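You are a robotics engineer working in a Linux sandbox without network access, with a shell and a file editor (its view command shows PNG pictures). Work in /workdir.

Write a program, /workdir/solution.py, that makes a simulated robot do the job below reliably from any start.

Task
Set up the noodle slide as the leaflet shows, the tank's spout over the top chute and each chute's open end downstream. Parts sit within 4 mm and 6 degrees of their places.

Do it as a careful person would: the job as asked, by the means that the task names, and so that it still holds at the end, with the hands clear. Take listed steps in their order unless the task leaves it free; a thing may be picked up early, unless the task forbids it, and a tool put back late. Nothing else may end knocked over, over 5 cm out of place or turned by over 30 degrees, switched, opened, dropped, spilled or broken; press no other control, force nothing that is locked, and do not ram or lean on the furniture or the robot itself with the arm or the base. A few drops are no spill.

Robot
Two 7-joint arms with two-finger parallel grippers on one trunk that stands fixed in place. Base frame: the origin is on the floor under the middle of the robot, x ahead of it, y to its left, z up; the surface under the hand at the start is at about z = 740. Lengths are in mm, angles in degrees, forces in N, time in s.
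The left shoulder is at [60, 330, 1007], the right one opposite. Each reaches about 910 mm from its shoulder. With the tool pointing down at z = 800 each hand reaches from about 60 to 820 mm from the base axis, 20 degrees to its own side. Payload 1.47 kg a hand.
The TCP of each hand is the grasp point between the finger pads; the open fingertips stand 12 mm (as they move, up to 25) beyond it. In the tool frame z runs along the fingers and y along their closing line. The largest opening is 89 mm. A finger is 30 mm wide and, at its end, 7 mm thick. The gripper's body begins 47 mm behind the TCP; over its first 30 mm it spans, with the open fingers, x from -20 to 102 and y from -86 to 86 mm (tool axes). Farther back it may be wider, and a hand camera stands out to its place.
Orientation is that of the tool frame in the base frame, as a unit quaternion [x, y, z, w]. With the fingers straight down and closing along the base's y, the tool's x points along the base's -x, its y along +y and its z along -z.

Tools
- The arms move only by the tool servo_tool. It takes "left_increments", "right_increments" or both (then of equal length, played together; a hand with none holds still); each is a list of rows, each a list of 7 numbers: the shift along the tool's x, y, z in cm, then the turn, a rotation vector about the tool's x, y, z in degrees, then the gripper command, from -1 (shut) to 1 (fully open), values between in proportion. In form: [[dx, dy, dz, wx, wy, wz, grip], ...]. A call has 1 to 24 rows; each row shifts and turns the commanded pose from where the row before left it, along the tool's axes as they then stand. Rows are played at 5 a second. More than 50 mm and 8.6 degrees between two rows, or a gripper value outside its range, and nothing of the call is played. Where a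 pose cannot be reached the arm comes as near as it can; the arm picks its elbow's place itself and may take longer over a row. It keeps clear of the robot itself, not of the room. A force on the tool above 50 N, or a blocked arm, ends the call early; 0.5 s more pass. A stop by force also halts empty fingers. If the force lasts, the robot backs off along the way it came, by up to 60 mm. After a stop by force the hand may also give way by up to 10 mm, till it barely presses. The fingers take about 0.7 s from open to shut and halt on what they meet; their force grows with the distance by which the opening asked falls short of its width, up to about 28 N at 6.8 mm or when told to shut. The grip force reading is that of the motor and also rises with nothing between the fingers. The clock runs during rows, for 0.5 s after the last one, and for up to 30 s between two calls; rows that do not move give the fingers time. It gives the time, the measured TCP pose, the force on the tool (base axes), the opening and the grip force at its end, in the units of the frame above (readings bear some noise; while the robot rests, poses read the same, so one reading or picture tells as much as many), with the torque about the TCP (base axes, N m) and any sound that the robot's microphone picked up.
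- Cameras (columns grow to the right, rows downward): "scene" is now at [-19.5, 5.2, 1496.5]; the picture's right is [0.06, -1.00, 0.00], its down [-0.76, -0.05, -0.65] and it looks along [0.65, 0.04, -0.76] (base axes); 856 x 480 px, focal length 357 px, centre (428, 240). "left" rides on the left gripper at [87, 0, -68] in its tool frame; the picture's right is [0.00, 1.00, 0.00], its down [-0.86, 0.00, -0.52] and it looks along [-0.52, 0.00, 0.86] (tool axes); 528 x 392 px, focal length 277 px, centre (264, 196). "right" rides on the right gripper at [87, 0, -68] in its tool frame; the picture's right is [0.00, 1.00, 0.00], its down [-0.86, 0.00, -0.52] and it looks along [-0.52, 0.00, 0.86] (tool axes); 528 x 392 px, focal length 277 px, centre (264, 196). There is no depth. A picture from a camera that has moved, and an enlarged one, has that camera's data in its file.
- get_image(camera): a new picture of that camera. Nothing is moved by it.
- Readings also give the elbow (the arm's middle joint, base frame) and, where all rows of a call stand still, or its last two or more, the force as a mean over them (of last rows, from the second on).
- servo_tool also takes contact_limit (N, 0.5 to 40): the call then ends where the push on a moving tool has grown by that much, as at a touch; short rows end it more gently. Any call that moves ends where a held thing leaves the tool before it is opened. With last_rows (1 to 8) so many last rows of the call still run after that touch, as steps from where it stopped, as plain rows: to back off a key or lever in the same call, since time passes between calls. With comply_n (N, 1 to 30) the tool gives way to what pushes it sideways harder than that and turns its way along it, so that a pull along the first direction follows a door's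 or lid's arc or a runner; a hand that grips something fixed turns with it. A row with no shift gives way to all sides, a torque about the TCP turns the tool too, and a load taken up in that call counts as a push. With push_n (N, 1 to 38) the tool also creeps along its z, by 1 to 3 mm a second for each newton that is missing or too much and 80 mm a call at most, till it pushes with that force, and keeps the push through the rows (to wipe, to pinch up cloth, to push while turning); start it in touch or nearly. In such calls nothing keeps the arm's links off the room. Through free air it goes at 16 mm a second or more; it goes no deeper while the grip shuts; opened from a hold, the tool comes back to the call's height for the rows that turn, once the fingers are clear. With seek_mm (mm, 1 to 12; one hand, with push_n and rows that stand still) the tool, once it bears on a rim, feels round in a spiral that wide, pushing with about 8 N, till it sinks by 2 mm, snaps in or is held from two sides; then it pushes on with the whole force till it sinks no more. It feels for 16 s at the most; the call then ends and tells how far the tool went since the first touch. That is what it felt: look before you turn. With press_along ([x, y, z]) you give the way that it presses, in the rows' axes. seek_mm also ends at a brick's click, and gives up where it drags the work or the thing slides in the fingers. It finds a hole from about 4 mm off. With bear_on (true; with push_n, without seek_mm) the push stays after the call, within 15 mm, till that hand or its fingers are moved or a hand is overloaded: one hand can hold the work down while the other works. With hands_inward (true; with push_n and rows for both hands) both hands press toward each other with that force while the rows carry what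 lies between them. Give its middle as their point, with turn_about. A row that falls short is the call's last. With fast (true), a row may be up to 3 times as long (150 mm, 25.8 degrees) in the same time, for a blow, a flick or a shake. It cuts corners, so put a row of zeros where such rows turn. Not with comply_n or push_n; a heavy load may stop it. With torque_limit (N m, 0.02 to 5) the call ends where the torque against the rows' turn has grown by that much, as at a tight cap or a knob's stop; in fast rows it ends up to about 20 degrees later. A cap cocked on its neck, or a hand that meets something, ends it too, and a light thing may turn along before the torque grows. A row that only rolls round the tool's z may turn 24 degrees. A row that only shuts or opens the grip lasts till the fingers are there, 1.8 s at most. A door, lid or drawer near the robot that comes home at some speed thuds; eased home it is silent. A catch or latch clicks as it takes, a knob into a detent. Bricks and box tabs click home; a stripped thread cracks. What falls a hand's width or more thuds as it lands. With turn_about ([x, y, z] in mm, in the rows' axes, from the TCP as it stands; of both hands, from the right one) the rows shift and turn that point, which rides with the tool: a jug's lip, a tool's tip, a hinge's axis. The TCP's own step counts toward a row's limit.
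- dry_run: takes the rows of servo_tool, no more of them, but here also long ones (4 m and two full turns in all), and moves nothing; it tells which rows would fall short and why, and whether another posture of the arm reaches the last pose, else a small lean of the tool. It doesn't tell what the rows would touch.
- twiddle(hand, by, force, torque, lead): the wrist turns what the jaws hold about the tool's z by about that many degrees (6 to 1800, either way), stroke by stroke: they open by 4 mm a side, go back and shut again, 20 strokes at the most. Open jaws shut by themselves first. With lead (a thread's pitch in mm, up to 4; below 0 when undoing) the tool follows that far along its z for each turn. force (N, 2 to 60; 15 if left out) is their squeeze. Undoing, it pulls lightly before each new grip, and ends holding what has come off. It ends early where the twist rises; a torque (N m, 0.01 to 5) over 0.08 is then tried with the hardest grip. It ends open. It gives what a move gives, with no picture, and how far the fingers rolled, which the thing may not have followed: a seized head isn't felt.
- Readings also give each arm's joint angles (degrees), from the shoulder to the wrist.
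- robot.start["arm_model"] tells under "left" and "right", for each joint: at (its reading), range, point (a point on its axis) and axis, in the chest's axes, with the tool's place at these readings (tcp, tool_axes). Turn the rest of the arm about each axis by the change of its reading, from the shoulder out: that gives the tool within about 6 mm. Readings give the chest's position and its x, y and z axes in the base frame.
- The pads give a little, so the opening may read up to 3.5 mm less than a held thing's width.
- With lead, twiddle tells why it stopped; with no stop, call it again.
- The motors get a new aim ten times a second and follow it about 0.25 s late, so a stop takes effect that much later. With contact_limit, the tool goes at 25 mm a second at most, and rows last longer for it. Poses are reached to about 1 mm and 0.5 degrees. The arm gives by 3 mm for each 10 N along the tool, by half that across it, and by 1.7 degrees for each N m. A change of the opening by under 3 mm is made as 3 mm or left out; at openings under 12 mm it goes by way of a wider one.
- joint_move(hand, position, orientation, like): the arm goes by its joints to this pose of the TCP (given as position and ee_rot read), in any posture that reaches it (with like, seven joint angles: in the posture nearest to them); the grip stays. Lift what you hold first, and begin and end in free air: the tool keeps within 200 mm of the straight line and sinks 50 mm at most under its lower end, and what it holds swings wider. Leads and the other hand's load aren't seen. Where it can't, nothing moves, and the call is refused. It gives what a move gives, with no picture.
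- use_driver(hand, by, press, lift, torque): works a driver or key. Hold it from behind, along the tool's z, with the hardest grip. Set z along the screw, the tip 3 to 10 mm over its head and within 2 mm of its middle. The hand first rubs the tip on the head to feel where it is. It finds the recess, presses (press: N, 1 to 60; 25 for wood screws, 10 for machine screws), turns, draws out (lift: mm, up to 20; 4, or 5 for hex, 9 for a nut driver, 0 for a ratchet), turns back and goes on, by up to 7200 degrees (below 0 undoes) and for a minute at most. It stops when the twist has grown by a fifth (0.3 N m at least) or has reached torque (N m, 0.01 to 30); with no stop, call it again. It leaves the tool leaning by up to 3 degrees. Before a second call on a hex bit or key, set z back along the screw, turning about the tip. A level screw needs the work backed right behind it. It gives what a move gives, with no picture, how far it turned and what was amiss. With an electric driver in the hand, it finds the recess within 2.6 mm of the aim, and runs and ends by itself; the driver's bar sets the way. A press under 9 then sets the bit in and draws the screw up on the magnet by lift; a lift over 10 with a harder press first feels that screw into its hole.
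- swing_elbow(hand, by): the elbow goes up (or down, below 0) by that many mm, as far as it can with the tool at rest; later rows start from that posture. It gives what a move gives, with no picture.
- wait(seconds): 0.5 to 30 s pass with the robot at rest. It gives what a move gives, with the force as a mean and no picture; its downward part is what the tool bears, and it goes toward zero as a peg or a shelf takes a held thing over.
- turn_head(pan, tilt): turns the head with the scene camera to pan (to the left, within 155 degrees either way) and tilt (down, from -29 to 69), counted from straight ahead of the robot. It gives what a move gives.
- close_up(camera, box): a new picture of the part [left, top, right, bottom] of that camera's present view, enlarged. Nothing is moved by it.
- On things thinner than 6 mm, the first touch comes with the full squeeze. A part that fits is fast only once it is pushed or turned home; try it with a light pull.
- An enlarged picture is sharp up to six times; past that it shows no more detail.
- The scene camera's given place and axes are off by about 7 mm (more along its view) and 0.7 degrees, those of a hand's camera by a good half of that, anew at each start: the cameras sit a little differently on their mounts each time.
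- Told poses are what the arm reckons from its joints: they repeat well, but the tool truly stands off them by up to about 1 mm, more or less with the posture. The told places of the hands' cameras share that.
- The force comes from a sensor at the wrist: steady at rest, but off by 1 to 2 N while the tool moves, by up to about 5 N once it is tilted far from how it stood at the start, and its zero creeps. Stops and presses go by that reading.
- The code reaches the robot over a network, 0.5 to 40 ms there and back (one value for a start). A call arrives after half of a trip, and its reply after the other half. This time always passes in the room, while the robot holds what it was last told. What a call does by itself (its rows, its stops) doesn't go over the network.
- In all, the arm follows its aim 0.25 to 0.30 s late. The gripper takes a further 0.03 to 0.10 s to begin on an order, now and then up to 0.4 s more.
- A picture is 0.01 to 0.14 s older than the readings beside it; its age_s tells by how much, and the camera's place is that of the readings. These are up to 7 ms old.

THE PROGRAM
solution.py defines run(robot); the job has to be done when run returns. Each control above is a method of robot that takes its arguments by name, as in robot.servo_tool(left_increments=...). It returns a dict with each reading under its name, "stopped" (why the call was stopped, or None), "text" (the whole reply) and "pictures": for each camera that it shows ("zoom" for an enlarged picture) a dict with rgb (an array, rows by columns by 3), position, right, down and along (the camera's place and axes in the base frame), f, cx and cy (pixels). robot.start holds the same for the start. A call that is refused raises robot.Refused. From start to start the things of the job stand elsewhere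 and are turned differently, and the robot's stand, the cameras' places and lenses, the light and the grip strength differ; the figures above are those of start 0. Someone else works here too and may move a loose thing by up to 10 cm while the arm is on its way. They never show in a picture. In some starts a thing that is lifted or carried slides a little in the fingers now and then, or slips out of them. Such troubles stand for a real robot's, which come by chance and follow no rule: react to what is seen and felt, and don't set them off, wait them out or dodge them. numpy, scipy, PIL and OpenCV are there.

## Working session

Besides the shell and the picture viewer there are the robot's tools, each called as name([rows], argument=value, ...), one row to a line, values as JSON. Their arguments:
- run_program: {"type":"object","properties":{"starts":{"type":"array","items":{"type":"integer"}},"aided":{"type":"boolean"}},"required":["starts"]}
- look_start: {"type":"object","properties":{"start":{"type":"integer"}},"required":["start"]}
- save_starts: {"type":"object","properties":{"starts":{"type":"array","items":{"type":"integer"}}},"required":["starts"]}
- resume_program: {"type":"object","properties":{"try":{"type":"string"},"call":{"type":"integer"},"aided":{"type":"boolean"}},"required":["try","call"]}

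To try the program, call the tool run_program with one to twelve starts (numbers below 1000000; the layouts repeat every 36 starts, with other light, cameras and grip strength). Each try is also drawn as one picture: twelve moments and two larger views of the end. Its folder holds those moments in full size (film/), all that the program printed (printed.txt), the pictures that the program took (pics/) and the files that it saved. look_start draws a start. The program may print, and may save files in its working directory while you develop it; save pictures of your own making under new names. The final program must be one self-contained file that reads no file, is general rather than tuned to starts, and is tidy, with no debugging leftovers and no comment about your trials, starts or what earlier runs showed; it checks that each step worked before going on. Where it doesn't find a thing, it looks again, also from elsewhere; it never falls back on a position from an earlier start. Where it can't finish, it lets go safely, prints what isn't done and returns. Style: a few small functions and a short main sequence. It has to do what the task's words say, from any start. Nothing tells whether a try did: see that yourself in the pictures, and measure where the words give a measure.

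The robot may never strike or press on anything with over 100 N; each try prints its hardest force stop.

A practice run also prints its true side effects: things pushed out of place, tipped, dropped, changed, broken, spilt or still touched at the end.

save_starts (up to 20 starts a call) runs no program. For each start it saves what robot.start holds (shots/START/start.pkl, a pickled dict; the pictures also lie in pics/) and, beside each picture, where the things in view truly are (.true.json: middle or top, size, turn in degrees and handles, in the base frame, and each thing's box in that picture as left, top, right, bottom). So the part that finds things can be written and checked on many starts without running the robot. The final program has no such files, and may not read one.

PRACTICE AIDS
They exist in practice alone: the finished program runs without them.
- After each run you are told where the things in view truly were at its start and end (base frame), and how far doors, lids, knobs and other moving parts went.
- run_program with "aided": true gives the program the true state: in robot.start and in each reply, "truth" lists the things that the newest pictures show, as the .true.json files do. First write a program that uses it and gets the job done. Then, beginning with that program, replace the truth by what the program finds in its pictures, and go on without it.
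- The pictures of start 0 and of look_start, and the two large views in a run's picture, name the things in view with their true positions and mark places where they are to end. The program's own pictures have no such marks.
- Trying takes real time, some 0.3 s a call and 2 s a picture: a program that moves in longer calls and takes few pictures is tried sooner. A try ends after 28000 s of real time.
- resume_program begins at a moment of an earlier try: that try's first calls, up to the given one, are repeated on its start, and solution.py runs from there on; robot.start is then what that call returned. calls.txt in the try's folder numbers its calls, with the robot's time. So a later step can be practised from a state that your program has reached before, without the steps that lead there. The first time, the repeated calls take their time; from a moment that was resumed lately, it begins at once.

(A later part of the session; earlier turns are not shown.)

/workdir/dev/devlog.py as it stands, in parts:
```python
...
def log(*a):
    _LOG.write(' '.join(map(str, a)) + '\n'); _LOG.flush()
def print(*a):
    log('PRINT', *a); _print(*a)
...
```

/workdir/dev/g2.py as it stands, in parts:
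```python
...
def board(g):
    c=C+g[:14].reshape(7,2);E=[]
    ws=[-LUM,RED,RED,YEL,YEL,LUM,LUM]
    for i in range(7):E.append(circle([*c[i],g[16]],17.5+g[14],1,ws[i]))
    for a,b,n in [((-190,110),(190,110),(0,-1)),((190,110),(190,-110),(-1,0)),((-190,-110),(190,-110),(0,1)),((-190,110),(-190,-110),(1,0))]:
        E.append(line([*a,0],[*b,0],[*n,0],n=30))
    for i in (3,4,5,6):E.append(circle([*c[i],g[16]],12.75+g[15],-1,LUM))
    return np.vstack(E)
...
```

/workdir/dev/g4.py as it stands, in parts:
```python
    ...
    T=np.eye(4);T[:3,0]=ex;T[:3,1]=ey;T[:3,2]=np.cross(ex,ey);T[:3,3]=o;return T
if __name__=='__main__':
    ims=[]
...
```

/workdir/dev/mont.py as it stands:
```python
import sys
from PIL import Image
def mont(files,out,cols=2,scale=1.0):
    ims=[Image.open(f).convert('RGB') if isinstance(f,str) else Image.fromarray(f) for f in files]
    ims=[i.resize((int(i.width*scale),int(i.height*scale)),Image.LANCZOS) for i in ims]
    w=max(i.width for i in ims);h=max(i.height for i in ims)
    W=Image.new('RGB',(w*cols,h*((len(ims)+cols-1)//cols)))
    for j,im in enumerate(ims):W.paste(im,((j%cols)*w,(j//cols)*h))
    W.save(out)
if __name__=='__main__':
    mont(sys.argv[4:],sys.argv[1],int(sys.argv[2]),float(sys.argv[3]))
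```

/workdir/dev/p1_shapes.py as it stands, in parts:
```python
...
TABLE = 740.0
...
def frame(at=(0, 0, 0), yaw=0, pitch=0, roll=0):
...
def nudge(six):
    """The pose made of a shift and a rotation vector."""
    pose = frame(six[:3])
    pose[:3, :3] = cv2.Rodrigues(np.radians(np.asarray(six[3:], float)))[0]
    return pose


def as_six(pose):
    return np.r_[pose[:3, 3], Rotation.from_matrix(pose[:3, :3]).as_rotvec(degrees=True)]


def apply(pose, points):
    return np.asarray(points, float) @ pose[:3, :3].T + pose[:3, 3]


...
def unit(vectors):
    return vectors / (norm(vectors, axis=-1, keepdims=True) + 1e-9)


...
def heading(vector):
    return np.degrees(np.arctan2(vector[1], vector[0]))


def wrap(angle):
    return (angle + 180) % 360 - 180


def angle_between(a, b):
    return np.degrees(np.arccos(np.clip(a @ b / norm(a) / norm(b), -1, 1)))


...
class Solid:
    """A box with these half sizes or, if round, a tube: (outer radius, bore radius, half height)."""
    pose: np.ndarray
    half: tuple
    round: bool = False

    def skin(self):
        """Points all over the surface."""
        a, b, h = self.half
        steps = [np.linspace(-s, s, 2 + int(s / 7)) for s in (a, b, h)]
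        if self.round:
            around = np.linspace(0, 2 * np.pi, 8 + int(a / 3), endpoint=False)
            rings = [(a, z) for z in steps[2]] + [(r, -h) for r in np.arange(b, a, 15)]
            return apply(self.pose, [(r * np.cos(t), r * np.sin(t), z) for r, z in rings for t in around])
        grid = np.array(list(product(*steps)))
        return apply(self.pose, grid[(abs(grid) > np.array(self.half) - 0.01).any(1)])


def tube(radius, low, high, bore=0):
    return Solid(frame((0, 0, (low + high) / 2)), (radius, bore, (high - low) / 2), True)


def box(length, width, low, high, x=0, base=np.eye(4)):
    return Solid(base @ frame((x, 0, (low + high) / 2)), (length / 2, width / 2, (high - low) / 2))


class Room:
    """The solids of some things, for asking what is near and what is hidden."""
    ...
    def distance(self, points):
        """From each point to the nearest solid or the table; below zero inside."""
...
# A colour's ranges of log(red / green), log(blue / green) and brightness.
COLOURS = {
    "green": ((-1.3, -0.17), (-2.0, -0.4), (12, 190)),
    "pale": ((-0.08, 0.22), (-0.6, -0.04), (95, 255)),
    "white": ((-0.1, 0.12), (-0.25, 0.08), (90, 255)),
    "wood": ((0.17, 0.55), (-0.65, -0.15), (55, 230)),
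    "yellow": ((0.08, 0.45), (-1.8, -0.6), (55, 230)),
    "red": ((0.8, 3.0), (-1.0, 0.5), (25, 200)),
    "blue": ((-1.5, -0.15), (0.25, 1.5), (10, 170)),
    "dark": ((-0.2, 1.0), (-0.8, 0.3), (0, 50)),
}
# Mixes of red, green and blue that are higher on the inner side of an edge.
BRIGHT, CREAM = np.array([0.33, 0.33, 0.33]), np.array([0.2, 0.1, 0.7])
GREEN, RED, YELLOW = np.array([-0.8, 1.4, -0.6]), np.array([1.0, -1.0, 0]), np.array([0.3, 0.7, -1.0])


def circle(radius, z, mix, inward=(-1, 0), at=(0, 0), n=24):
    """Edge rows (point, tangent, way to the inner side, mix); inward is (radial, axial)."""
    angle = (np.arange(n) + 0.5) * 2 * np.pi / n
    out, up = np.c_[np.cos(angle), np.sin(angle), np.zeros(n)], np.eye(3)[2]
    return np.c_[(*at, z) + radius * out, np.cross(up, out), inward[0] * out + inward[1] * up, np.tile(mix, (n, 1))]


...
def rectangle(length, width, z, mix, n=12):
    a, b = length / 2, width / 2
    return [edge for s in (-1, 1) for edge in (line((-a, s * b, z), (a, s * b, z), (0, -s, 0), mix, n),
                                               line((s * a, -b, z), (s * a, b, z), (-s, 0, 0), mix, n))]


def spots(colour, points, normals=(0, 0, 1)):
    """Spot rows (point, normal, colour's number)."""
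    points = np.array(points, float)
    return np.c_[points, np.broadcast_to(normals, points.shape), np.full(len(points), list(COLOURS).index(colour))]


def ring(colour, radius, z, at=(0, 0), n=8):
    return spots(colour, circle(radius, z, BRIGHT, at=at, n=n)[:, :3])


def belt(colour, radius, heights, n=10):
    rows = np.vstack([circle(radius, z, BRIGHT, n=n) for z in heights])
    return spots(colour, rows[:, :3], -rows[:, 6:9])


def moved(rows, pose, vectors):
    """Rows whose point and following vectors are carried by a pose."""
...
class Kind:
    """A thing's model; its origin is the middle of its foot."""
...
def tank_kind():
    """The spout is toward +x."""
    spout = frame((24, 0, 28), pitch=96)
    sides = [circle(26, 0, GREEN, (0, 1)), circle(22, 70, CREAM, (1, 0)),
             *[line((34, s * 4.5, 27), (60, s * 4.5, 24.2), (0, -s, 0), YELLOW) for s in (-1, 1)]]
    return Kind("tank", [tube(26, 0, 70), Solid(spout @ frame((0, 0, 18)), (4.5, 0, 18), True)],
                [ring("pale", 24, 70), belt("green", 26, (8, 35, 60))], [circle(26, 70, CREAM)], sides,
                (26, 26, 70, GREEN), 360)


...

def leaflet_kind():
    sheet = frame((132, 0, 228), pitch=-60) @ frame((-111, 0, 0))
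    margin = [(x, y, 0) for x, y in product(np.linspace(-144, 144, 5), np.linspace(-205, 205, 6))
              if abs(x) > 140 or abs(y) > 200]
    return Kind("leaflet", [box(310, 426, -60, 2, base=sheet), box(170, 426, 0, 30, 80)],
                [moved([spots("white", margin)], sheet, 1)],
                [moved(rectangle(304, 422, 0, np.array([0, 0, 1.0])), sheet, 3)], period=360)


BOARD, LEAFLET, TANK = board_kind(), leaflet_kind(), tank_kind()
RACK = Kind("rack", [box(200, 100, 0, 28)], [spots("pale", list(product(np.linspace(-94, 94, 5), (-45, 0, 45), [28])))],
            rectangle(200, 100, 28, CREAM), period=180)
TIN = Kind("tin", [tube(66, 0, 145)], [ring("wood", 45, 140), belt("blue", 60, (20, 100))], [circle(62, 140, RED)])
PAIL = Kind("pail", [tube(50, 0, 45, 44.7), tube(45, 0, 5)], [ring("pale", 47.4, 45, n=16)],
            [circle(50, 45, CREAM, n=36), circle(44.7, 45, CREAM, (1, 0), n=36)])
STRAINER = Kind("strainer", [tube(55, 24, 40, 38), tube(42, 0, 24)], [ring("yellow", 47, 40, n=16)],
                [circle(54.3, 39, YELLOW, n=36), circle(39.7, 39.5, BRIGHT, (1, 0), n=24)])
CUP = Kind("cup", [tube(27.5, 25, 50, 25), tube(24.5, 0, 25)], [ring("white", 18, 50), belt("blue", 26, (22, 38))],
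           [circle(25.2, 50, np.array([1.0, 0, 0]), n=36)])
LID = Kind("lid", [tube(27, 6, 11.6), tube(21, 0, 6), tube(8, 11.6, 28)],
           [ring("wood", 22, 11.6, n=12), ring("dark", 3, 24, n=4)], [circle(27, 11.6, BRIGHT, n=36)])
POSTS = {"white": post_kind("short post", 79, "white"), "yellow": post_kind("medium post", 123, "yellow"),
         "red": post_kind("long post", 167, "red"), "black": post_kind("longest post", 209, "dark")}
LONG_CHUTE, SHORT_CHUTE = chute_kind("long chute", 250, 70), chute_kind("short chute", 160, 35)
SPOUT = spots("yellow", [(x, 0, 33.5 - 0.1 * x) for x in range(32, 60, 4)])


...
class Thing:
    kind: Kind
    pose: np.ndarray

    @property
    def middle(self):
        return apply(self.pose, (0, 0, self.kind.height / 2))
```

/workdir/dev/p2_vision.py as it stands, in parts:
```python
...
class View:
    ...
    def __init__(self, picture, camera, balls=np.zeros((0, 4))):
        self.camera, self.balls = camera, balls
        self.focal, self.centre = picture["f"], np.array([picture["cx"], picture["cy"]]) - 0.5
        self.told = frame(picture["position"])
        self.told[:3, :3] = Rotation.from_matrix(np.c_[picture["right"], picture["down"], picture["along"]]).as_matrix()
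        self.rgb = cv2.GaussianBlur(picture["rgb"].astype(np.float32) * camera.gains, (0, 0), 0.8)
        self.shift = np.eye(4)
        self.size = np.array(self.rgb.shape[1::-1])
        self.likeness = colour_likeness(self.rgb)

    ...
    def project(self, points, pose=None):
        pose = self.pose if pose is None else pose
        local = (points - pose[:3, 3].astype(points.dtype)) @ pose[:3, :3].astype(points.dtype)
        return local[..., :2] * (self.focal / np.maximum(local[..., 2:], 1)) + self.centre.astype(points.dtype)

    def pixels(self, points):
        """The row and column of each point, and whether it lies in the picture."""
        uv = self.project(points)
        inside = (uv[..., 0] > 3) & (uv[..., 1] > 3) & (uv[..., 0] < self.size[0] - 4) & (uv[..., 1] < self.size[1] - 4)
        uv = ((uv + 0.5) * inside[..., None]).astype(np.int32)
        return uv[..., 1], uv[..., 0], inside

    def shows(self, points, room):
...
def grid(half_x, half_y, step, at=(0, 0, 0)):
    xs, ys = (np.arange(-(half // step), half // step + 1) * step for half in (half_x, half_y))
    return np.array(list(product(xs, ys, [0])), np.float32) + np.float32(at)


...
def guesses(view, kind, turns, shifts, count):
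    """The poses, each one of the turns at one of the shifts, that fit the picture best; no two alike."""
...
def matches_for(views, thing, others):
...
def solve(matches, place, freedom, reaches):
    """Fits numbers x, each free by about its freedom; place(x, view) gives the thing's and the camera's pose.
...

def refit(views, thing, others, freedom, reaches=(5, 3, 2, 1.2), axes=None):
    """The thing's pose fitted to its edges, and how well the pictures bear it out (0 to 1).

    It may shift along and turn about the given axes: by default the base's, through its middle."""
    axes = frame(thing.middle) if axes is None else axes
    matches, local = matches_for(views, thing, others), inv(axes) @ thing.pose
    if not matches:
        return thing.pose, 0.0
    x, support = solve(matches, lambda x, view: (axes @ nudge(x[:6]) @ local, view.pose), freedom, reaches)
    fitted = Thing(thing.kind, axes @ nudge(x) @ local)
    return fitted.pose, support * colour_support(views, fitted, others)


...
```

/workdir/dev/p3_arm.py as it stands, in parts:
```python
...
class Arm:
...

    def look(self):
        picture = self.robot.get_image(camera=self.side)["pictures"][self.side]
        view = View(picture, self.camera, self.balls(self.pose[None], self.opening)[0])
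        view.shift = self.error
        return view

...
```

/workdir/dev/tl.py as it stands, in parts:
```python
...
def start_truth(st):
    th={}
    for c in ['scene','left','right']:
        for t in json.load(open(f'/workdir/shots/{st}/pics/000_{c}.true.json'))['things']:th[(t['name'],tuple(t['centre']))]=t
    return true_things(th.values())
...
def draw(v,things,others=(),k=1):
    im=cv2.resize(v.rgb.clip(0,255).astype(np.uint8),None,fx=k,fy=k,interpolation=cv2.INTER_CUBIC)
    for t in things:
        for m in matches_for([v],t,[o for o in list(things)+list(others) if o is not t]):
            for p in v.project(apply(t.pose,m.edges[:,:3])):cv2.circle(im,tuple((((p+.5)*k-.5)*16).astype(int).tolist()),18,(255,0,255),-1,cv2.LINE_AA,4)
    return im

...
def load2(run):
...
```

```bash
cd /workdir/dev; cat > t2.py <<'E'
from tl import *
import collections
def calibrate(views, board):
    cameras=list(dict.fromkeys(v.camera for v in views))
    def place(x,v):
        i=6+6*cameras.index(v.camera);return board.pose@nudge(x[:6]),v.told@nudge(x[i:i+6])
    x,q=solve(matches_for(views,board,[]),place,(15,15,0,0,0,2)+(5,5,5,.6,.6,.6)*2,(25,16,10,6,3,2,1.2))
    for i,c in enumerate(cameras):c.error=nudge(x[6+6*i:12+6*i])
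    return board.pose@nudge(x[:6]),q,x[6:]
def prep(st,verbose=False):
    V,arms,sc=load2(f'008_start{st}');T=start_truth(st);B=[t for t in T if t.kind is BOARD][0];tiles=V[1:7]
    p,q=refit(tiles,Thing(BOARD,B.pose),[],(20,20,10,1,1,5),(25,16,10,6,3,2,1.2))
    b=Thing(BOARD,frame((*p[:2,3],TABLE),heading(p[:3,0])))
    b.pose,q,x=calibrate(V[7:10]+V[13:16],b)
    if verbose:print('   ',round(q,2),x,as_six(inv(B.pose)@b.pose))
    sc.error=inv(V[0].told)@b.pose@inv(p)@V[0].told
    return V,T,b
if __name__=='__main__':
  stats=collections.defaultdict(list)
  for st in range(10):
    V,T,b=prep(st,True)
    for t in T:
      for tag,vs in(('s',V[1:7]),('h',V[7:])):
        oth=[o for o in T if o is not t]
        pose,q=refit(vs,t,oth,(5,5,0,0,0,3),(5,3,2,1.2))
        for v in vs:
            m=t.kind.spots;P=apply(pose,m[:,:3]);r,cc,_=v.pixels(P);e=v.pose[:3,3]-P
            ok=v.shows(P,Room(T))&((m[:,3:6]@pose[:3,:3].T*e).sum(1)>.25*norm(e,axis=1))
            for i in np.flatnonzero(ok):
                x=v.rgb[r[i],cc[i]]+4;stats[(list(COLOURS)[int(m[i,6])],t.kind.name.split()[-1],tag)].append([np.log(x[0]/x[1]),np.log(x[2]/x[1]),x.mean()-4])
  for k in sorted(stats):print(k,len(stats[k]),*np.percentile(stats[k],[5,50,95],axis=0).T)
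E
python3 t2.py
```

```text
    0.98 [ 2.79 -3.36 -3.59  0.15 -0.02 -0.15  0.7  -1.63 -4.83  0.14 -0.03 -0.21] [-0.11 -0.31  0.    0.    0.    0.01]
    0.92 [ 0.36  6.62 -2.69  0.14  0.01  0.03 -2.61 -1.98 -6.41 -0.26  0.2  -0.09] [0.88 0.08 0.   0.   0.   0.47]
    0.97 [-2.15 -2.9   2.69 -0.29 -0.41 -0.06  0.2  -3.8   0.5  -0.21 -0.2   0.14] [0.11 0.86 0.   0.   0.   0.17]
    0.9 [ 0.72  1.65 -3.34 -0.37 -0.57  0.87 -1.18  1.49 -2.99 -0.38 -0.6   0.36] [-1.15 -0.05  0.    0.    0.   -0.06]
    0.92 [-2.97 -0.94  5.44  0.07  0.2   0.06 -1.26  2.16 -1.64  0.41  0.02 -0.15] [ 0.02 -0.92  0.    0.    0.    0.73]
    0.92 [ 2.89 -3.39 -1.03 -0.25 -0.17 -0.36 -0.25  2.21  7.68 -0.13 -0.24  0.34] [ 0.01 -0.12  0.    0.    0.   -0.28]
    0.98 [-0.54 -1.34  0.47 -0.23  0.06  0.14 -3.58  1.81  1.26  0.12 -0.03  0.19] [ 0.27 -0.79  0.    0.    0.    0.04]
    0.97 [ 6.51  2.49 -2.84 -0.    0.18  0.16 -0.98 -0.32  2.47  0.19  0.46  0.07] [-0.16  0.03  0.    0.    0.   -0.06]
    0.9 [ 2.01  0.75  0.93  0.13  0.25 -0.68  3.87 -0.61 -7.14  0.48 -0.13  0.34] [-0.45  1.52  0.    0.    0.   -0.07]
    0.98 [-0.38  0.98  0.45  0.14 -0.02 -0.43  1.58  0.75 -0.5   0.02  0.5  -0.23] [-0.43 -0.45  0.    0.    0.   -0.44]
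('blue', 'cup', 'h') 478 [-0.45 -0.18  0.01] [0.03 0.37 0.68] [ 3.2  13.12 44.94]
('blue', 'cup', 's') 170 [-0.44 -0.24 -0.09] [0.18 0.42 0.61] [21.33 37.05 49.67]
('dark', 'board', 'h') 347 [0.12 0.26 0.43] [-0.53 -0.32 -0.11] [ 31.5   67.83 118.61]
('dark', 'board', 's') 115 [0.28 0.38 0.51] [-0.72 -0.47 -0.26] [16.18 27.2  53.09]
('dark', 'post', 'h') 81 [-0.32 -0.19  0.03] [-1.12 -0.74 -0.31] [ 2.92  9.38 41.88]
('dark', 'post', 's') 142 [-0.18  0.04  0.15] [-0.86 -0.41 -0.19] [ 6.7  12.4  22.58]
('green', 'post', 'h') 4525 [-0.35 -0.18  0.06] [-1.06 -0.67 -0.25] [ 23.65  62.86 127.78]
('green', 'post', 's') 2707 [-0.38 -0.29 -0.04] [-0.86 -0.7  -0.4 ] [ 42.11  75.73 117.12]
('green', 'tank', 'h') 283 [-0.44 -0.34 -0.05] [-1.18 -0.75 -0.24] [  9.22  46.8  109.66]
('green', 'tank', 's') 147 [-0.43 -0.38 -0.33] [-0.94 -0.76 -0.66] [ 35.03  64.93 103.8 ]
('pale', 'chute', 'h') 1887 [-0.13 -0.04  0.  ] [-0.1  -0.02  0.06] [175.86 227.15 250.2 ]
('pale', 'chute', 's') 798 [-0.1  -0.04  0.  ] [-0.09 -0.03  0.04] [212.13 240.49 248.88]
('pale', 'pail', 'h') 997 [-0.11 -0.01  0.03] [-0.13 -0.05  0.04] [165.63 221.19 248.79]
('pale', 'pail', 's') 405 [-0.05 -0.01  0.03] [-0.11 -0.06 -0.03] [202.72 224.88 239.66]
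('pale', 'post', 'h') 1155 [-0.07 -0.01  0.04] [-0.22 -0.1  -0.  ] [150.52 206.6  245.1 ]
('pale', 'post', 's') 787 [-0.06 -0.02  0.03] [-0.17 -0.08 -0.04] [179.17 216.1  238.79]
('pale', 'tank', 'h') 244 [-0.13 -0.04 -0.  ] [-0.21 -0.03  0.03] [112.81 218.6  248.36]
('pale', 'tank', 's') 107 [-0.09 -0.04  0.01] [-0.09 -0.06 -0.01] [210.59 229.79 245.15]
('red', 'board', 'h') 719 [0.44 0.73 1.  ] [-0.34 -0.24 -0.09] [ 82.96 111.05 153.03]
('red', 'board', 's') 189 [0.86 1.11 1.35] [-0.33 -0.25 -0.18] [ 76.7   92.86 107.41]
('red', 'post', 'h') 348 [0.24 1.08 1.77] [-0.97 -0.48 -0.2 ] [ 24.1   51.88 101.05]
('red', 'post', 's') 345 [1.04 1.39 1.62] [-0.44 -0.25 -0.14] [50.49 77.48 97.18]
('white', 'board', 'h') 675 [-0.12 -0.03  0.01] [-0.01  0.04  0.11] [202.44 237.25 251.97]
('white', 'board', 's') 146 [-0.1  -0.05  0.  ] [0.01 0.05 0.11] [242.51 249.26 254.13]
('white', 'cup', 'h') 704 [-0.04  0.03  0.1 ] [-0.29 -0.11  0.03] [ 32.74 115.05 226.4 ]
('white', 'cup', 's') 267 [-0.06 -0.01  0.03] [-0.11 -0.04  0.04] [ 98.02 176.16 227.86]
('white', 'post', 'h') 594 [-0.1  -0.02  0.06] [-0.23 -0.06  0.04] [ 74.84 184.87 244.87]
('white', 'post', 's') 246 [-0.07 -0.04  0.01] [-0.05  0.01  0.06] [182.37 218.28 242.05]
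('wood', 'board', 'h') 846 [0.06 0.15 0.24] [-0.33 -0.25 -0.12] [123.35 166.74 211.58]
('wood', 'board', 's') 211 [0.11 0.17 0.24] [-0.33 -0.29 -0.23] [132.09 156.7  178.29]
('yellow', 'board', 'h') 699 [-0.07  0.06  0.12] [-0.56 -0.46 -0.29] [152.17 187.85 216.25]
('yellow', 'board', 's') 206 [0.01 0.06 0.11] [-0.66 -0.56 -0.49] [166.61 185.86 200.9 ]
('yellow', 'post', 'h') 364 [-0.01  0.14  0.24] [-1.09 -0.79 -0.44] [ 45.75  99.15 183.49]
('yellow', 'post', 's') 303 [0.06 0.13 0.23] [-0.93 -0.79 -0.63] [ 89.99 149.   177.36]
('yellow', 'strainer', 'h') 536 [-0.    0.06  0.12] [-0.55 -0.41 -0.25] [149.04 184.37 221.36]
('yellow', 'strainer', 's') 215 [0.07 0.1  0.15] [-0.63 -0.57 -0.49] [146.15 161.4  183.45]
```

```bash
cd /workdir/dev; python3 - <<'E'
s=open('p1_shapes.py').read()
a=s.index('COLOURS = {');b=s.index('# Mixes of red')
s=s[:a]+'''COLOURS = {
    "green": ((-0.7, -0.15), (-1.5, -0.4), (15, 140)),
    "white": ((-0.12, 0.05), (-0.22, 0.1), (135, 255)),
    "wood": ((0.12, 0.32), (-0.42, -0.17), (90, 220)),
    "yellow": ((0.02, 0.26), (-1.4, -0.42), (55, 230)),
    "red": ((0.6, 2.5), (-1.0, 0.1), (20, 170)),
    "blue": ((-1.5, -0.05), (0.22, 1.8), (3, 110)),
    "dark": ((-0.3, 0.6), (-1.1, 0.1), (0, 34)),
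}
'''+s[b:]
s=s.replace('"pale"','"white"')
open('p1_shapes.py','w').write(s)
E
cat > t3.py <<'E'
from t2 import *
V,T,b=prep(9)
def crop(v,t,oth,half=75,draw_=True):
    c=v.project(t.middle);k=v.focal/norm(t.middle-v.pose[:3,3]);h=half*k;K=150/h
    M=np.array([[K,0,150-K*c[0]],[0,K,150-K*c[1]]]);im=cv2.warpAffine(v.rgb.clip(0,255).astype(np.uint8),M,(300,300),flags=cv2.INTER_CUBIC)
    if draw_:
      for m in matches_for([v],t,oth):
        for p in v.project(apply(t.pose,m.edges[:,:3])):cv2.circle(im,tuple(((M@np.r_[p,1])*16).astype(int).tolist()),16,(255,0,255),-1,cv2.LINE_AA,4)
    return im
if __name__=='__main__':
  out=[]
  def best(kind,shifts,turns=[np.eye(4)]):
    G=[g for v in V[1:7] for g in guesses(v,kind,turns,shifts,2)];R=[refit(V[1:7],Thing(kind,g),T,(8,8,0,0,0,3*bool(kind.period)),(10,6,3,2,1.2)) for g in G]
    print(kind.name,[(p[:2,3].round(),round(heading(p[:3,0])),round(float(q),2)) for p,q in R]);return Thing(kind,max(R,key=lambda r:r[1])[0])
  AREA=grid(380,750,5,(620,60,TABLE))
  lid=best(LID,AREA);rack=Thing(RACK,frame((710.5,-191,740),-90))
  for t,half in ((lid,45),([t for t in T if t.kind is STRAINER][0],70),([t for t in T if t.kind is CUP][0],45),(rack,130)):
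    vs=[v for v in V[1:] if v.pixels(t.middle)[2]][:6]
    t.pose,q=refit(vs,t,[o for o in T if o is not t],(5,5,0,0,0,2));print(t.kind.name,q)
    out+=[crop(v,t,[o for o in T if o is not t],half) for v in (vs*6)[:6]]
  mont(out,'/workdir/pics/m.png',6)
E
python3 t3.py
```

```text
lid [(array([585., -30.]), 0, 0.0), (array([615., -30.]), 0, 0.0), (array([464., 111.]), 0, 0.98), (array([640., 280.]), 0, 0.0), (array([635., 280.]), 0, 0.0), (array([590., 185.]), 0, 0.0), (array([761., -30.]), 0, 0.0), (array([570., -28.]), 0, 0.36), (array([620., 280.]), 0, 0.0), (array([761., -30.]), 0, 0.0), (array([620., 280.]), 0, 0.0), (array([635., 235.]), 0, 0.0)]
lid 0.575937087337176
strainer 0.4469410065681703
cup 0.5705584010238168
rack 0.8508364869200664
```

View /workdir/pics/m.png

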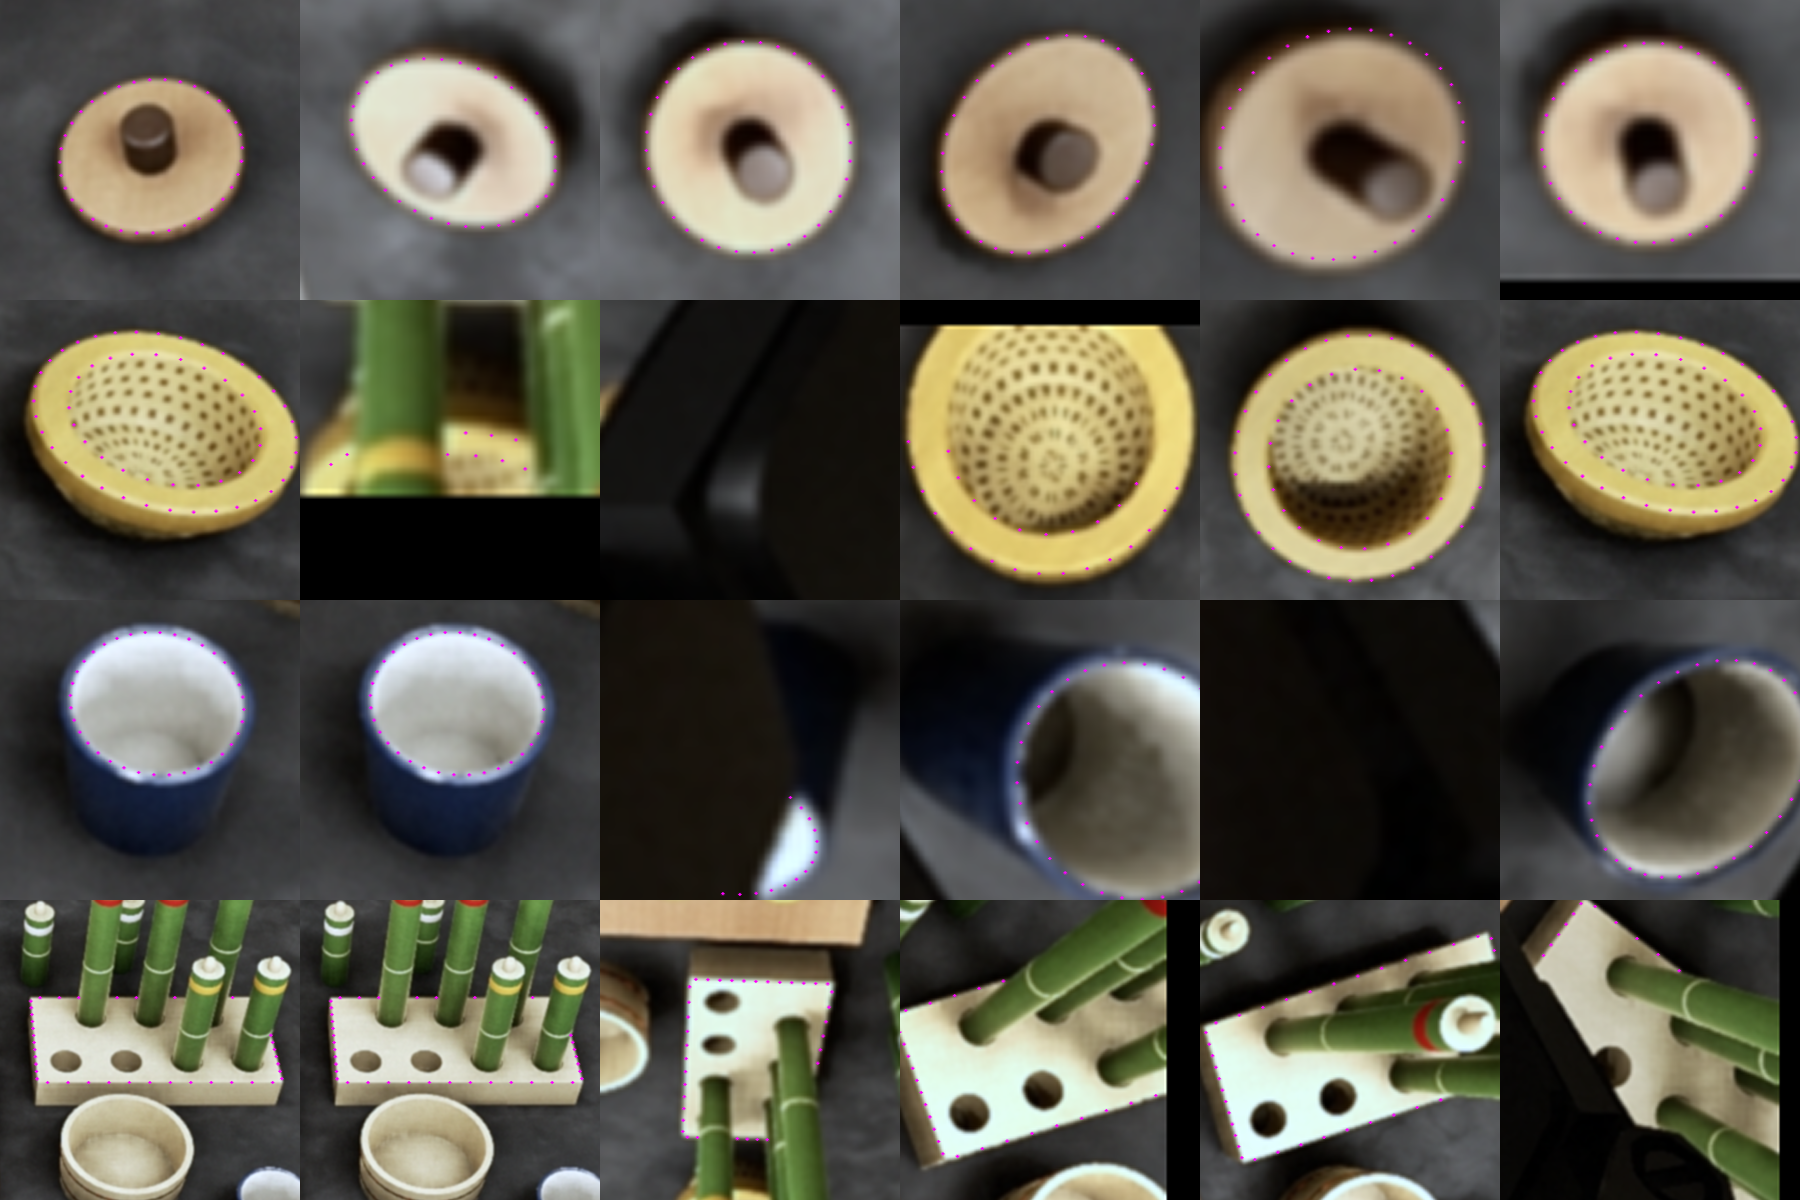

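```bash
cd /workdir/dev; python3 - <<'E'
s=open('p1_shapes.py').read()
s=s.replace('''    "wood": ((0.12, 0.32), (-0.42, -0.17), (90, 220)),''','''    "wood": ((0.06, 0.32), (-0.42, -0.1), (90, 245)),''')
s=s.replace('''    "white": ((-0.12, 0.05), (-0.22, 0.1), (135, 255)),''','''    "white": ((-0.08, 0.06), (-0.24, 0.06), (135, 255)),''')
a=s.index('STRAINER = Kind');b=s.index('POSTS = {')
s=s[:a]+'''STRAINER = Kind("strainer", [tube(55, 24, 40, 38), tube(42, 0, 24)], [ring("yellow", 47, 40, n=16)],
                [circle(55, 40, STRAW, n=48), circle(39.5, 40, STRAW, (1, 0), n=16)])
CUP = Kind("cup", [tube(27.5, 25, 50, 25), tube(24.5, 0, 25)], [ring("blue", 26.5, 50), belt("blue", 26, (22, 38))],
           [circle(25.2, 50, WARM, n=36)])
LID = Kind("lid", [tube(27, 6, 11.6), tube(21, 0, 6), tube(8, 11.6, 28)],
           [ring("wood", 22, 11.6, n=12), belt("dark", 8, [17])], [circle(27, 11.6, BRIGHT, n=36)],
           [circle(8, 11.6, -BRIGHT, n=16)])
'''+s[b:]
s=s.replace('''np.array([0.3, 0.7, -1.0])
''','''np.array([0.3, 0.7, -1.0])
STRAW, WARM = np.array([0.2, 1.0, -0.7]), np.array([1.0, 0, -0.7])
''')
s=s.replace('''[ring("white", 24, 70), belt("green", 26, (8, 35, 60))]''','''[ring("white", 24, 70), belt("green", 26, (8, 35, 60)), marks]''')
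s=s.replace('''    return Kind("tank",''','''    marks = spots("yellow", [(x, 0, 34 - 0.1 * x) for x in range(34, 60, 3)])
    return Kind("tank",''')
s=s.replace('''SPOUT = spots("yellow", [(x, 0, 33.5 - 0.1 * x) for x in range(32, 60, 4)])
''','')
open('p1_shapes.py','w').write(s)
s=open('p2_vision.py').read()
s=s.replace('''        self.rgb = cv2.GaussianBlur(picture["rgb"].astype(np.float32) * camera.gains, (0, 0), 0.8)
''','''        rgb = picture["rgb"].astype(np.float32)
        self.rgb = cv2.GaussianBlur(rgb * camera.gains ** (1 - (rgb / 255) ** 2), (0, 0), 0.8)
''')
a=s.index("def refit(")
s=s[:a]+'''def refit(views, thing, others, freedom, reaches=(10, 6, 3, 2, 1.2), axes=None):
    """The thing fitted to its edges, with how well the pictures bear it out.

    It may shift along and turn about the given axes: by default the base's, through its middle."""
    axes = frame(thing.middle) if axes is None else axes
    matches, local = matches_for(views, thing, others), inv(axes) @ thing.pose
    if not matches:
        return Thing(thing.kind, thing.pose)
    x, support = solve(matches, lambda x, view: (axes @ nudge(x[:6]) @ local, view.pose), freedom, reaches)
    fitted = Thing(thing.kind, axes @ nudge(x) @ local, support, sum(len(m.edges) for m in matches))
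    fitted.colours = colours_seen(views, fitted, others)
    return fitted


def colours_seen(views, thing, others):
    """For each of the thing's colours that is in sight, how well its spots have it."""
    marks, room, seen = moved([thing.kind.spots], thing.pose, 1), Room([thing, *others]), {}
    for view in views:
        rows, columns, _ = view.pixels(marks[:, :3])
        facing = (marks[:, 3:6] * unit(view.pose[:3, 3] - marks[:, :3])).sum(1) > 0.25
        for i in np.flatnonzero(view.shows(marks[:, :3], room) & facing):
            seen.setdefault(marks[i, 6], []).append(view.likeness[int(marks[i, 6]), rows[i], columns[i]])
    return [np.mean(values) for values in seen.values() if len(values) > 2]
'''
open('p2_vision.py','w').write(s)
s=open('p1_shapes.py').read()
s=s.replace('''    pose: np.ndarray

    @property
    def middle''','''    pose: np.ndarray
    support: float = 0.0  # the share of its edges in sight that were found
    in_sight: int = 0  # how many of its edges were in sight
    colours: list = field(default_factory=list)

    @property
    def middle''')
s+='''
    @property
    def certainty(self):
        """From 0 to 1; high only if the edges and all colours were seen."""
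        unseen = len(set(self.kind.spots[:, 6])) - len(self.colours)
        colours = np.minimum(np.array(self.colours) / 0.7, 1)
        return self.support * min(self.in_sight / 24, 1) * colours.prod() * 0.4 ** unseen
'''
open('p1_shapes.py','w').write(s)
s=open('p3_arm.py').read()
s=s.replace('''    def look(self):
''','''    def look(self):
        self.reply = self.robot.wait(seconds=0.5)
''')
open('p3_arm.py','w').write(s)
E
cat > p4_find.py <<'E'


def overlaps(thing, others):
    return np.mean(Room(others).distance(apply(thing.pose, thing.kind.spots[:, :3])) < 2) > 0.25


def candidates(views, kind, others, turns, shifts):
    """The places where the pictures may show such a thing, the most certain first."""
    freedom, found = (8, 8, 3, 0, 0, 5 * (len(turns) > 1)), []
    for view in views:
        near = shifts[view.pixels(shifts + np.float32((0, 0, kind.height / 2)))[2]]
        for pose in guesses(view, kind, turns, near, 6):
            thing = Thing(kind, pose)
            if not overlaps(thing, others):
                found.append(refit(views, thing, others, freedom))
    return sorted(found, key=lambda thing: -thing.certainty)
E
sed -i 's/b.pose,q,x=calibrate/b.pose,q,x=calibrate/; s/p,q=refit(tiles,Thing(BOARD,B.pose),\[\],(20,20,10,1,1,5),(25,16,10,6,3,2,1.2))/p=refit(tiles,Thing(BOARD,B.pose),[],(20,20,10,1,1,5),(25,16,10,6,3,2,1.2)).pose/' t2.py
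cat > t4.py <<'E'
from t2 import *
from t3 import crop
AREA=grid(380,750,4,(620,60,TABLE+2))
def turns(k,step=4):return [frame(yaw=a) for a in np.arange(0,k.period or 1,step)]
for st in map(int,sys.argv[1:]):
    V,T,b=prep(st);tiles=V[1:7];known=[b];print('start',st)
    for kind,n in[(LEAFLET,1),(RACK,1),(TIN,1),(LONG_CHUTE,2),(SHORT_CHUTE,1),(PAIL,1),(STRAINER,1),(CUP,2),(POSTS['black'],1),(POSTS['red'],2),(POSTS['yellow'],2),(POSTS['white'],2),(TANK,1),(LID,1)]:
        t0=time.time()
        if kind is LEAFLET:C=candidates(V[:1],kind,known,[frame(yaw=a) for a in range(-30,31,3)],grid(150,400,6,(830,100,TABLE)))
        else:
            sh=AREA[Room(known).distance(AREA+(0,0,20 if kind.radius>13 else 40))>0]
            C=candidates(tiles,kind,known,turns(kind,10 if kind is TANK else 4),sh)
        s=''
        for i in range(n+1):
            if not C:s+=' NONE';break
            c=C[0];tr=[t for t in T if t.kind is kind]
            e=min([(norm(t.pose[:2,3]-c.pose[:2,3]),abs(wrap(heading(t.pose[:3,0])-heading(c.pose[:3,0])))*bool(kind.period)) for t in tr],default=None)
            s+=' | %s %.2f (%.2f n%d %s) %s'%('' if i<n else 'next',c.certainty,c.support,c.in_sight,np.round(c.colours,1),'e%.1f/%.0f'%e if e else as_six(c.pose)[[0,1,2,5]].round())
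            flip=[d.certainty for d in C if norm(d.pose[:2,3]-c.pose[:2,3])<20 and angle_between(d.pose[:3,0],c.pose[:3,0])>30]
            if flip and i<n and kind.period==360:s+=' flip %.2f'%max(flip)
            if i<n:known.append(c);C=[d for d in C if not overlaps(d,known)]
        print('  %s %.1fs%s'%(kind.name,time.time()-t0,s))
    mont([draw(v,known) for v in tiles[3:]]+[draw(V[0],known)],f'/workdir/pics/d{st}.png',2)
E
python3 t4.py 9 4
```

```text
start 9
  leaflet 0.7s |  0.21 (0.21 n34 [1.]) [921. 237. 740.  -8.] | next 0.02 (0.14 n7 []) [955. 310. 740. -30.]
  rack 9.5s |  0.72 (0.79 n96 [0.6]) [ 708. -191.  741.   90.] | next 0.42 (0.43 n23 [0.8]) [ 249. -581.  742.   32.]
  tin 0.3s |  0.00 (0.00 n0 []) [ 580. -680.  742.    0.] | next 0.00 (0.00 n0 []) [508. 216. 742.   0.]
  long chute 17.3s |  0.97 (0.97 n140 [1.]) e3.4/1 flip 0.83 |  0.97 (0.97 n260 [1.]) e3.7/0 | next 0.38 (0.38 n116 [0.8]) e462.2/3
  short chute 15.3s |  0.78 (0.78 n107 [1.]) e9.8/173 | next 0.47 (0.47 n126 [0.8]) e712.5/175
  pail 0.7s |  1.00 (1.00 n252 [1.]) e2.9/0 | next 0.29 (0.29 n144 [1.]) e603.1/0
  strainer 0.2s |  0.97 (0.97 n71 [1.]) e7.0/0 NONE
  cup 0.5s |  0.91 (0.92 n126 [0.7]) e2.9/0 |  0.83 (0.88 n72 [0.7]) e3.2/0 | next 0.28 (0.28 n36 [0.9]) e943.2/0
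  longest post 1.2s |  0.85 (0.85 n186 [1.  1.  0.9]) e5.7/0 | next 0.04 (0.14 n152 [1.  0.9 0.2]) e788.4/0
  long post 0.7s |  0.89 (0.89 n172 [1.  1.  0.9]) e5.2/0 |  0.85 (0.85 n176 [1.  1.  0.9]) e7.6/0 | next 0.05 (0.74 n68 []) e92.1/0
  medium post 0.7s |  0.90 (0.90 n162 [1.  1.  0.9]) e4.8/0 |  0.87 (0.87 n156 [1. 1. 1.]) e6.6/0 | next 0.14 (0.85 n74 [0.8]) e111.8/0
  short post 1.4s |  0.67 (0.67 n192 [1.  0.9]) e2.6/0 |  0.64 (0.64 n120 [1. 1.]) e4.7/0 | next 0.14 (0.88 n56 []) e143.8/0
  tank 4.7s |  0.90 (0.90 n128 [1. 1. 1.]) e4.2/2 flip 0.38 | next 0.07 (0.34 n132 [0.4 0.7]) e803.6/9
  lid 0.8s |  1.00 (1.00 n47 [1. 1.]) [463. 111. 741.   0.] | next 0.11 (0.94 n17 []) [677. 641. 743.   0.]
start 4
  leaflet 0.8s |  0.21 (0.21 n34 [1.]) [916. 166. 740.   2.] | next 0.09 (0.09 n34 [1.]) [907. 112. 740.  28.]
  rack 10.4s |  0.74 (0.81 n166 [0.6]) [ 609. -172.  738.   90.] | next 0.55 (0.58 n144 [0.7]) [ 655. -121.  743. -180.]
  tin 0.2s |  0.00 (0.00 n0 []) [ 604. -688.  742.    0.] | next 0.00 (0.00 n0 []) [336. 116. 742.   0.]
  long chute 18.3s |  0.99 (0.99 n241 [1.]) e5.8/0 flip 0.82 |  0.97 (0.97 n148 [1.]) e5.4/0 flip 0.84 | next 0.46 (0.46 n162 [0.9]) e542.3/148
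  short chute 16.0s |  0.94 (0.94 n94 [1.]) e4.6/0 flip 0.74 | next 0.43 (0.43 n152 [1.]) e629.3/92
  pail 0.8s |  1.00 (1.00 n144 [1.]) e0.9/0 | next 0.35 (0.35 n136 [0.7]) e381.1/0
  strainer 0.2s |  0.95 (0.95 n116 [1.]) e2.9/0 NONE
  cup 0.5s |  0.97 (0.97 n72 [0.8]) e1.3/0 |  0.96 (0.96 n57 [0.9]) e1.7/0 | next 0.25 (0.25 n36 [0.9]) e954.2/0
  longest post 1.4s |  0.84 (0.84 n192 [0.8 1.  1. ]) e6.9/0 | next 0.07 (0.33 n282 [0.2 0.7 0.8]) e135.9/0
  long post 1.0s |  0.89 (0.89 n190 [0.8 1.  1. ]) e7.2/0 |  0.84 (0.84 n172 [0.9 1.  1. ]) e8.0/0 | next 0.06 (1.00 n22 []) e87.3/0
  medium post 1.2s |  0.89 (0.89 n238 [1. 1. 1.]) e8.6/0 |  0.86 (0.86 n236 [1.  0.8 1. ]) e6.3/0 | next 0.07 (0.20 n161 [0.7 0.3 0.6]) e723.0/0
  short post 1.7s |  0.65 (0.65 n194 [1.  0.9]) e1.1/0 |  0.14 (0.22 n172 [0.5 0.8]) e681.4/0 | next 0.13 (0.81 n54 []) e106.1/0
  tank 5.7s |  0.97 (0.97 n176 [1.  1.  0.9]) e1.6/2 flip 0.38 | next 0.07 (0.23 n56 [0.5 0.7]) e705.4/138
  lid 0.8s |  1.00 (1.00 n46 [1.  0.9]) [ 420. -391.  741.    0.] | next 0.08 (0.38 n58 [0.6 0.2]) [864.  99. 743.   0.]
```

View /workdir/pics/d9.png

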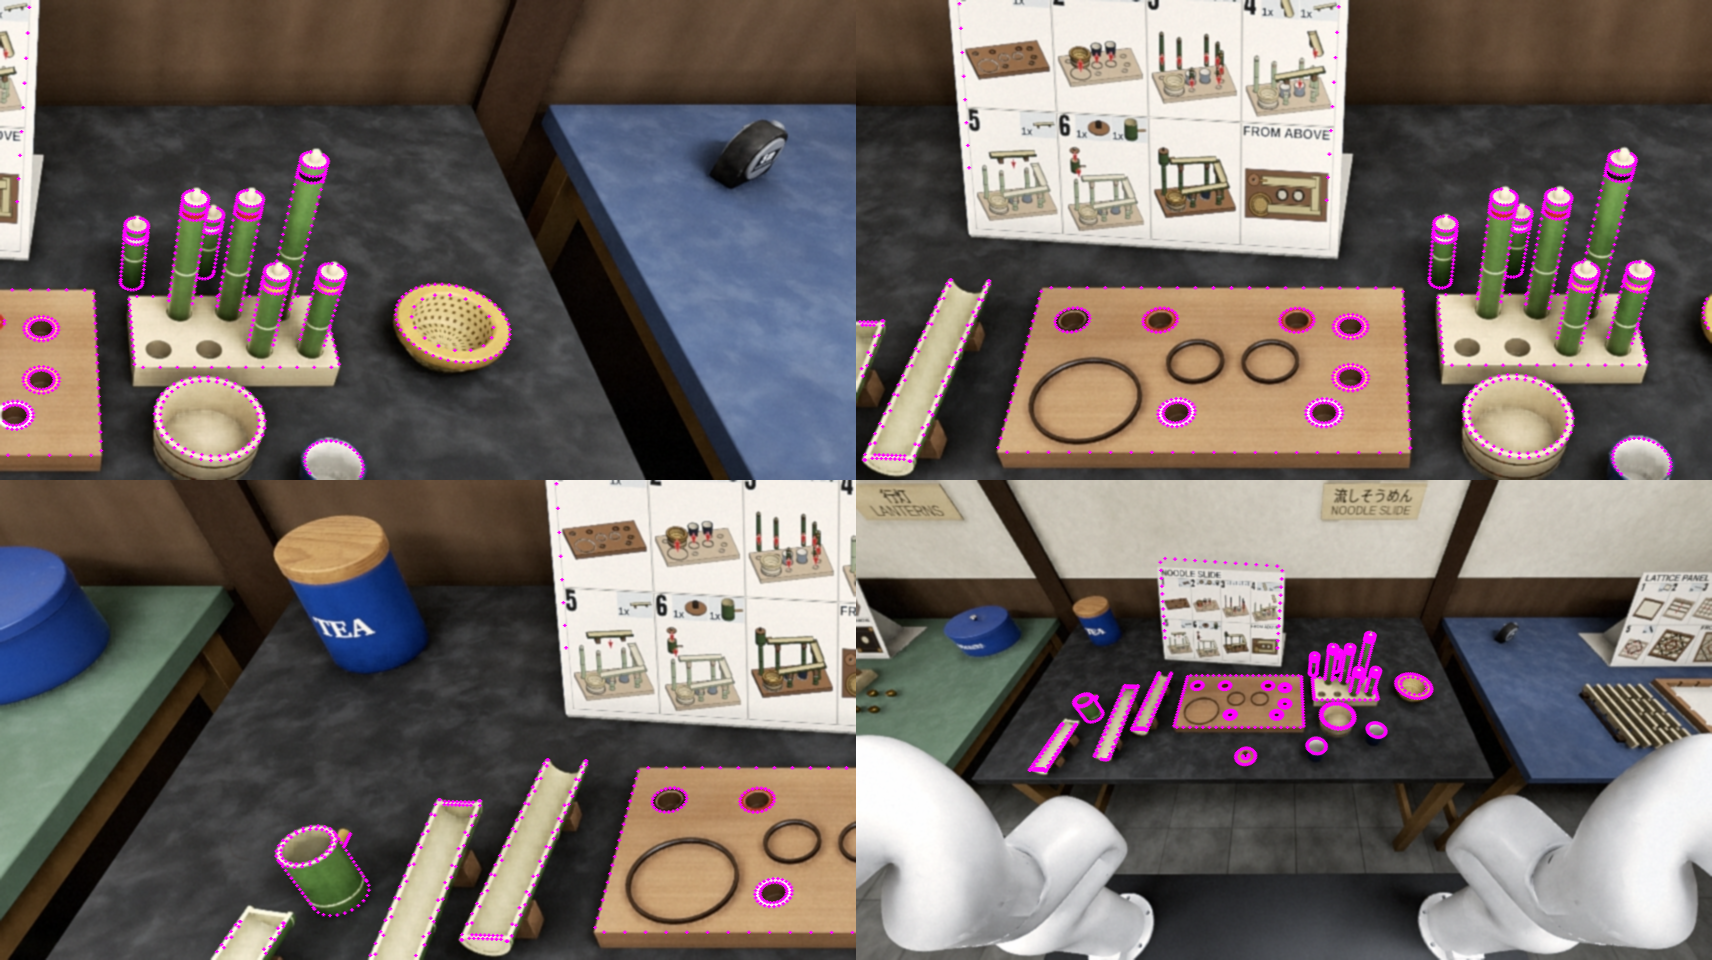

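```bash
cd /workdir/dev; python3 - <<'E'
s=open('p1_shapes.py').read()
a=s.index('def leaflet_kind');b=s.index('BOARD, LEAFLET, TANK =')
s=s[:a]+'''def leaflet_kind():
    """It leans back, toward +x, on its stand."""
    sheet = frame((76, 0, 132), pitch=-60)
    margin = [(x, y, 0) for x, y in product(np.linspace(-146, 146, 5), np.linspace(-206, 206, 6))
              if abs(x) > 140 or abs(y) > 200]
    return Kind("leaflet", [box(304, 422, -15, 0, base=sheet), box(110, 422, 0, 60, 110)],
                [moved([spots("white", margin)], sheet, 1)], [moved(rectangle(304, 422, 0, CREAM, 20), sheet, 3)], period=360)


'''+s[b:]
s=s.replace('''TIN = Kind("tin", [tube(66, 0, 145)], [ring("wood", 45, 140), belt("blue", 60, (20, 100))], [circle(62, 140, RED)])''','''TIN = Kind("tin", [tube(62, 0, 140)], [ring("wood", 45, 140), belt("blue", 62, (20, 100))], [circle(62, 140, BRIGHT, n=36)])''')
open('p1_shapes.py','w').write(s)
E
cat > t5.py <<'E'
from t2 import *
from t3 import crop
out=[]
for st in (9,0,5,8):
    V,T,b=prep(st)
    G=guesses(V[0],LEAFLET,[frame(yaw=a) for a in range(-30,31,3)],grid(150,400,6,(830,100,TABLE)),3)
    L=max((refit(V,Thing(LEAFLET,g),[],(10,10,0,0,0,3),(20,10,6,3)) for g in G),key=lambda t:t.certainty);print(as_six(L.pose),L.support,L.colours)
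    L2=refit(V,L,[],(10,10,10,3,3,3),(20,10,6,3));print('  ',as_six(L2.pose),L2.support)
    G=[g for v in V[1:7] for g in guesses(v,TIN,[np.eye(4)],grid(300,800,8,(900,60,TABLE)),2)]
    N=max((refit(V,Thing(TIN,g),[],(10,10,0,0,0,0),(20,10,6,3)) for g in G),key=lambda t:t.certainty);print('  tin',as_six(N.pose),N.support,N.colours)
    out+=[crop(V[0],L,[],300),crop(V[5],L,[],300),crop(V[7],L,[],300),crop(V[6],N,[],120),crop(V[11],N,[],200)]
mont(out,'/workdir/pics/m.png',5)
E
python3 t5.py
```

```text
[868.76 223.56 740.     0.     0.    -5.49] 0.6844660194174758 [np.float32(0.99059296)]
   [866.29 222.95 742.2    0.03  -0.13  -5.47] 0.8463414634146341
  tin [1018.24  687.71  740.      0.      0.      0.  ] 0.5833333333333334 [np.float32(0.9370525), np.float32(1.0)]
[842.07  83.87 740.     0.     0.    -3.08] 0.6460554371002132 [np.float32(0.9918557)]
   [839.43  83.54 741.58  -0.01  -0.64  -3.08] 0.7521367521367521
  tin [967.66 588.89 740.     0.     0.     0.  ] 0.5217391304347826 [np.float32(0.95916134), np.float32(0.9230769)]
[767.68 207.6  740.     0.     0.    -5.83] 0.5028571428571429 [np.float32(1.0)]
   [765.88 207.04 743.23  -0.02   0.    -5.91] 0.7381404174573055
  tin [917.05 690.47 740.     0.     0.     0.  ] 0.5662650602409639 [np.float32(0.88760316), np.float32(0.92)]
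[691.64 130.85 740.     0.     0.     2.67] 0.4784172661870504 [np.float32(0.954481)]
   [693.48 130.61 741.78  -0.2   -0.62   2.59] 0.6714542190305206
  tin [867.58 588.74 740.     0.     0.     0.  ] 0.39 [np.float32(0.8707604), np.float32(0.8226549)]
```

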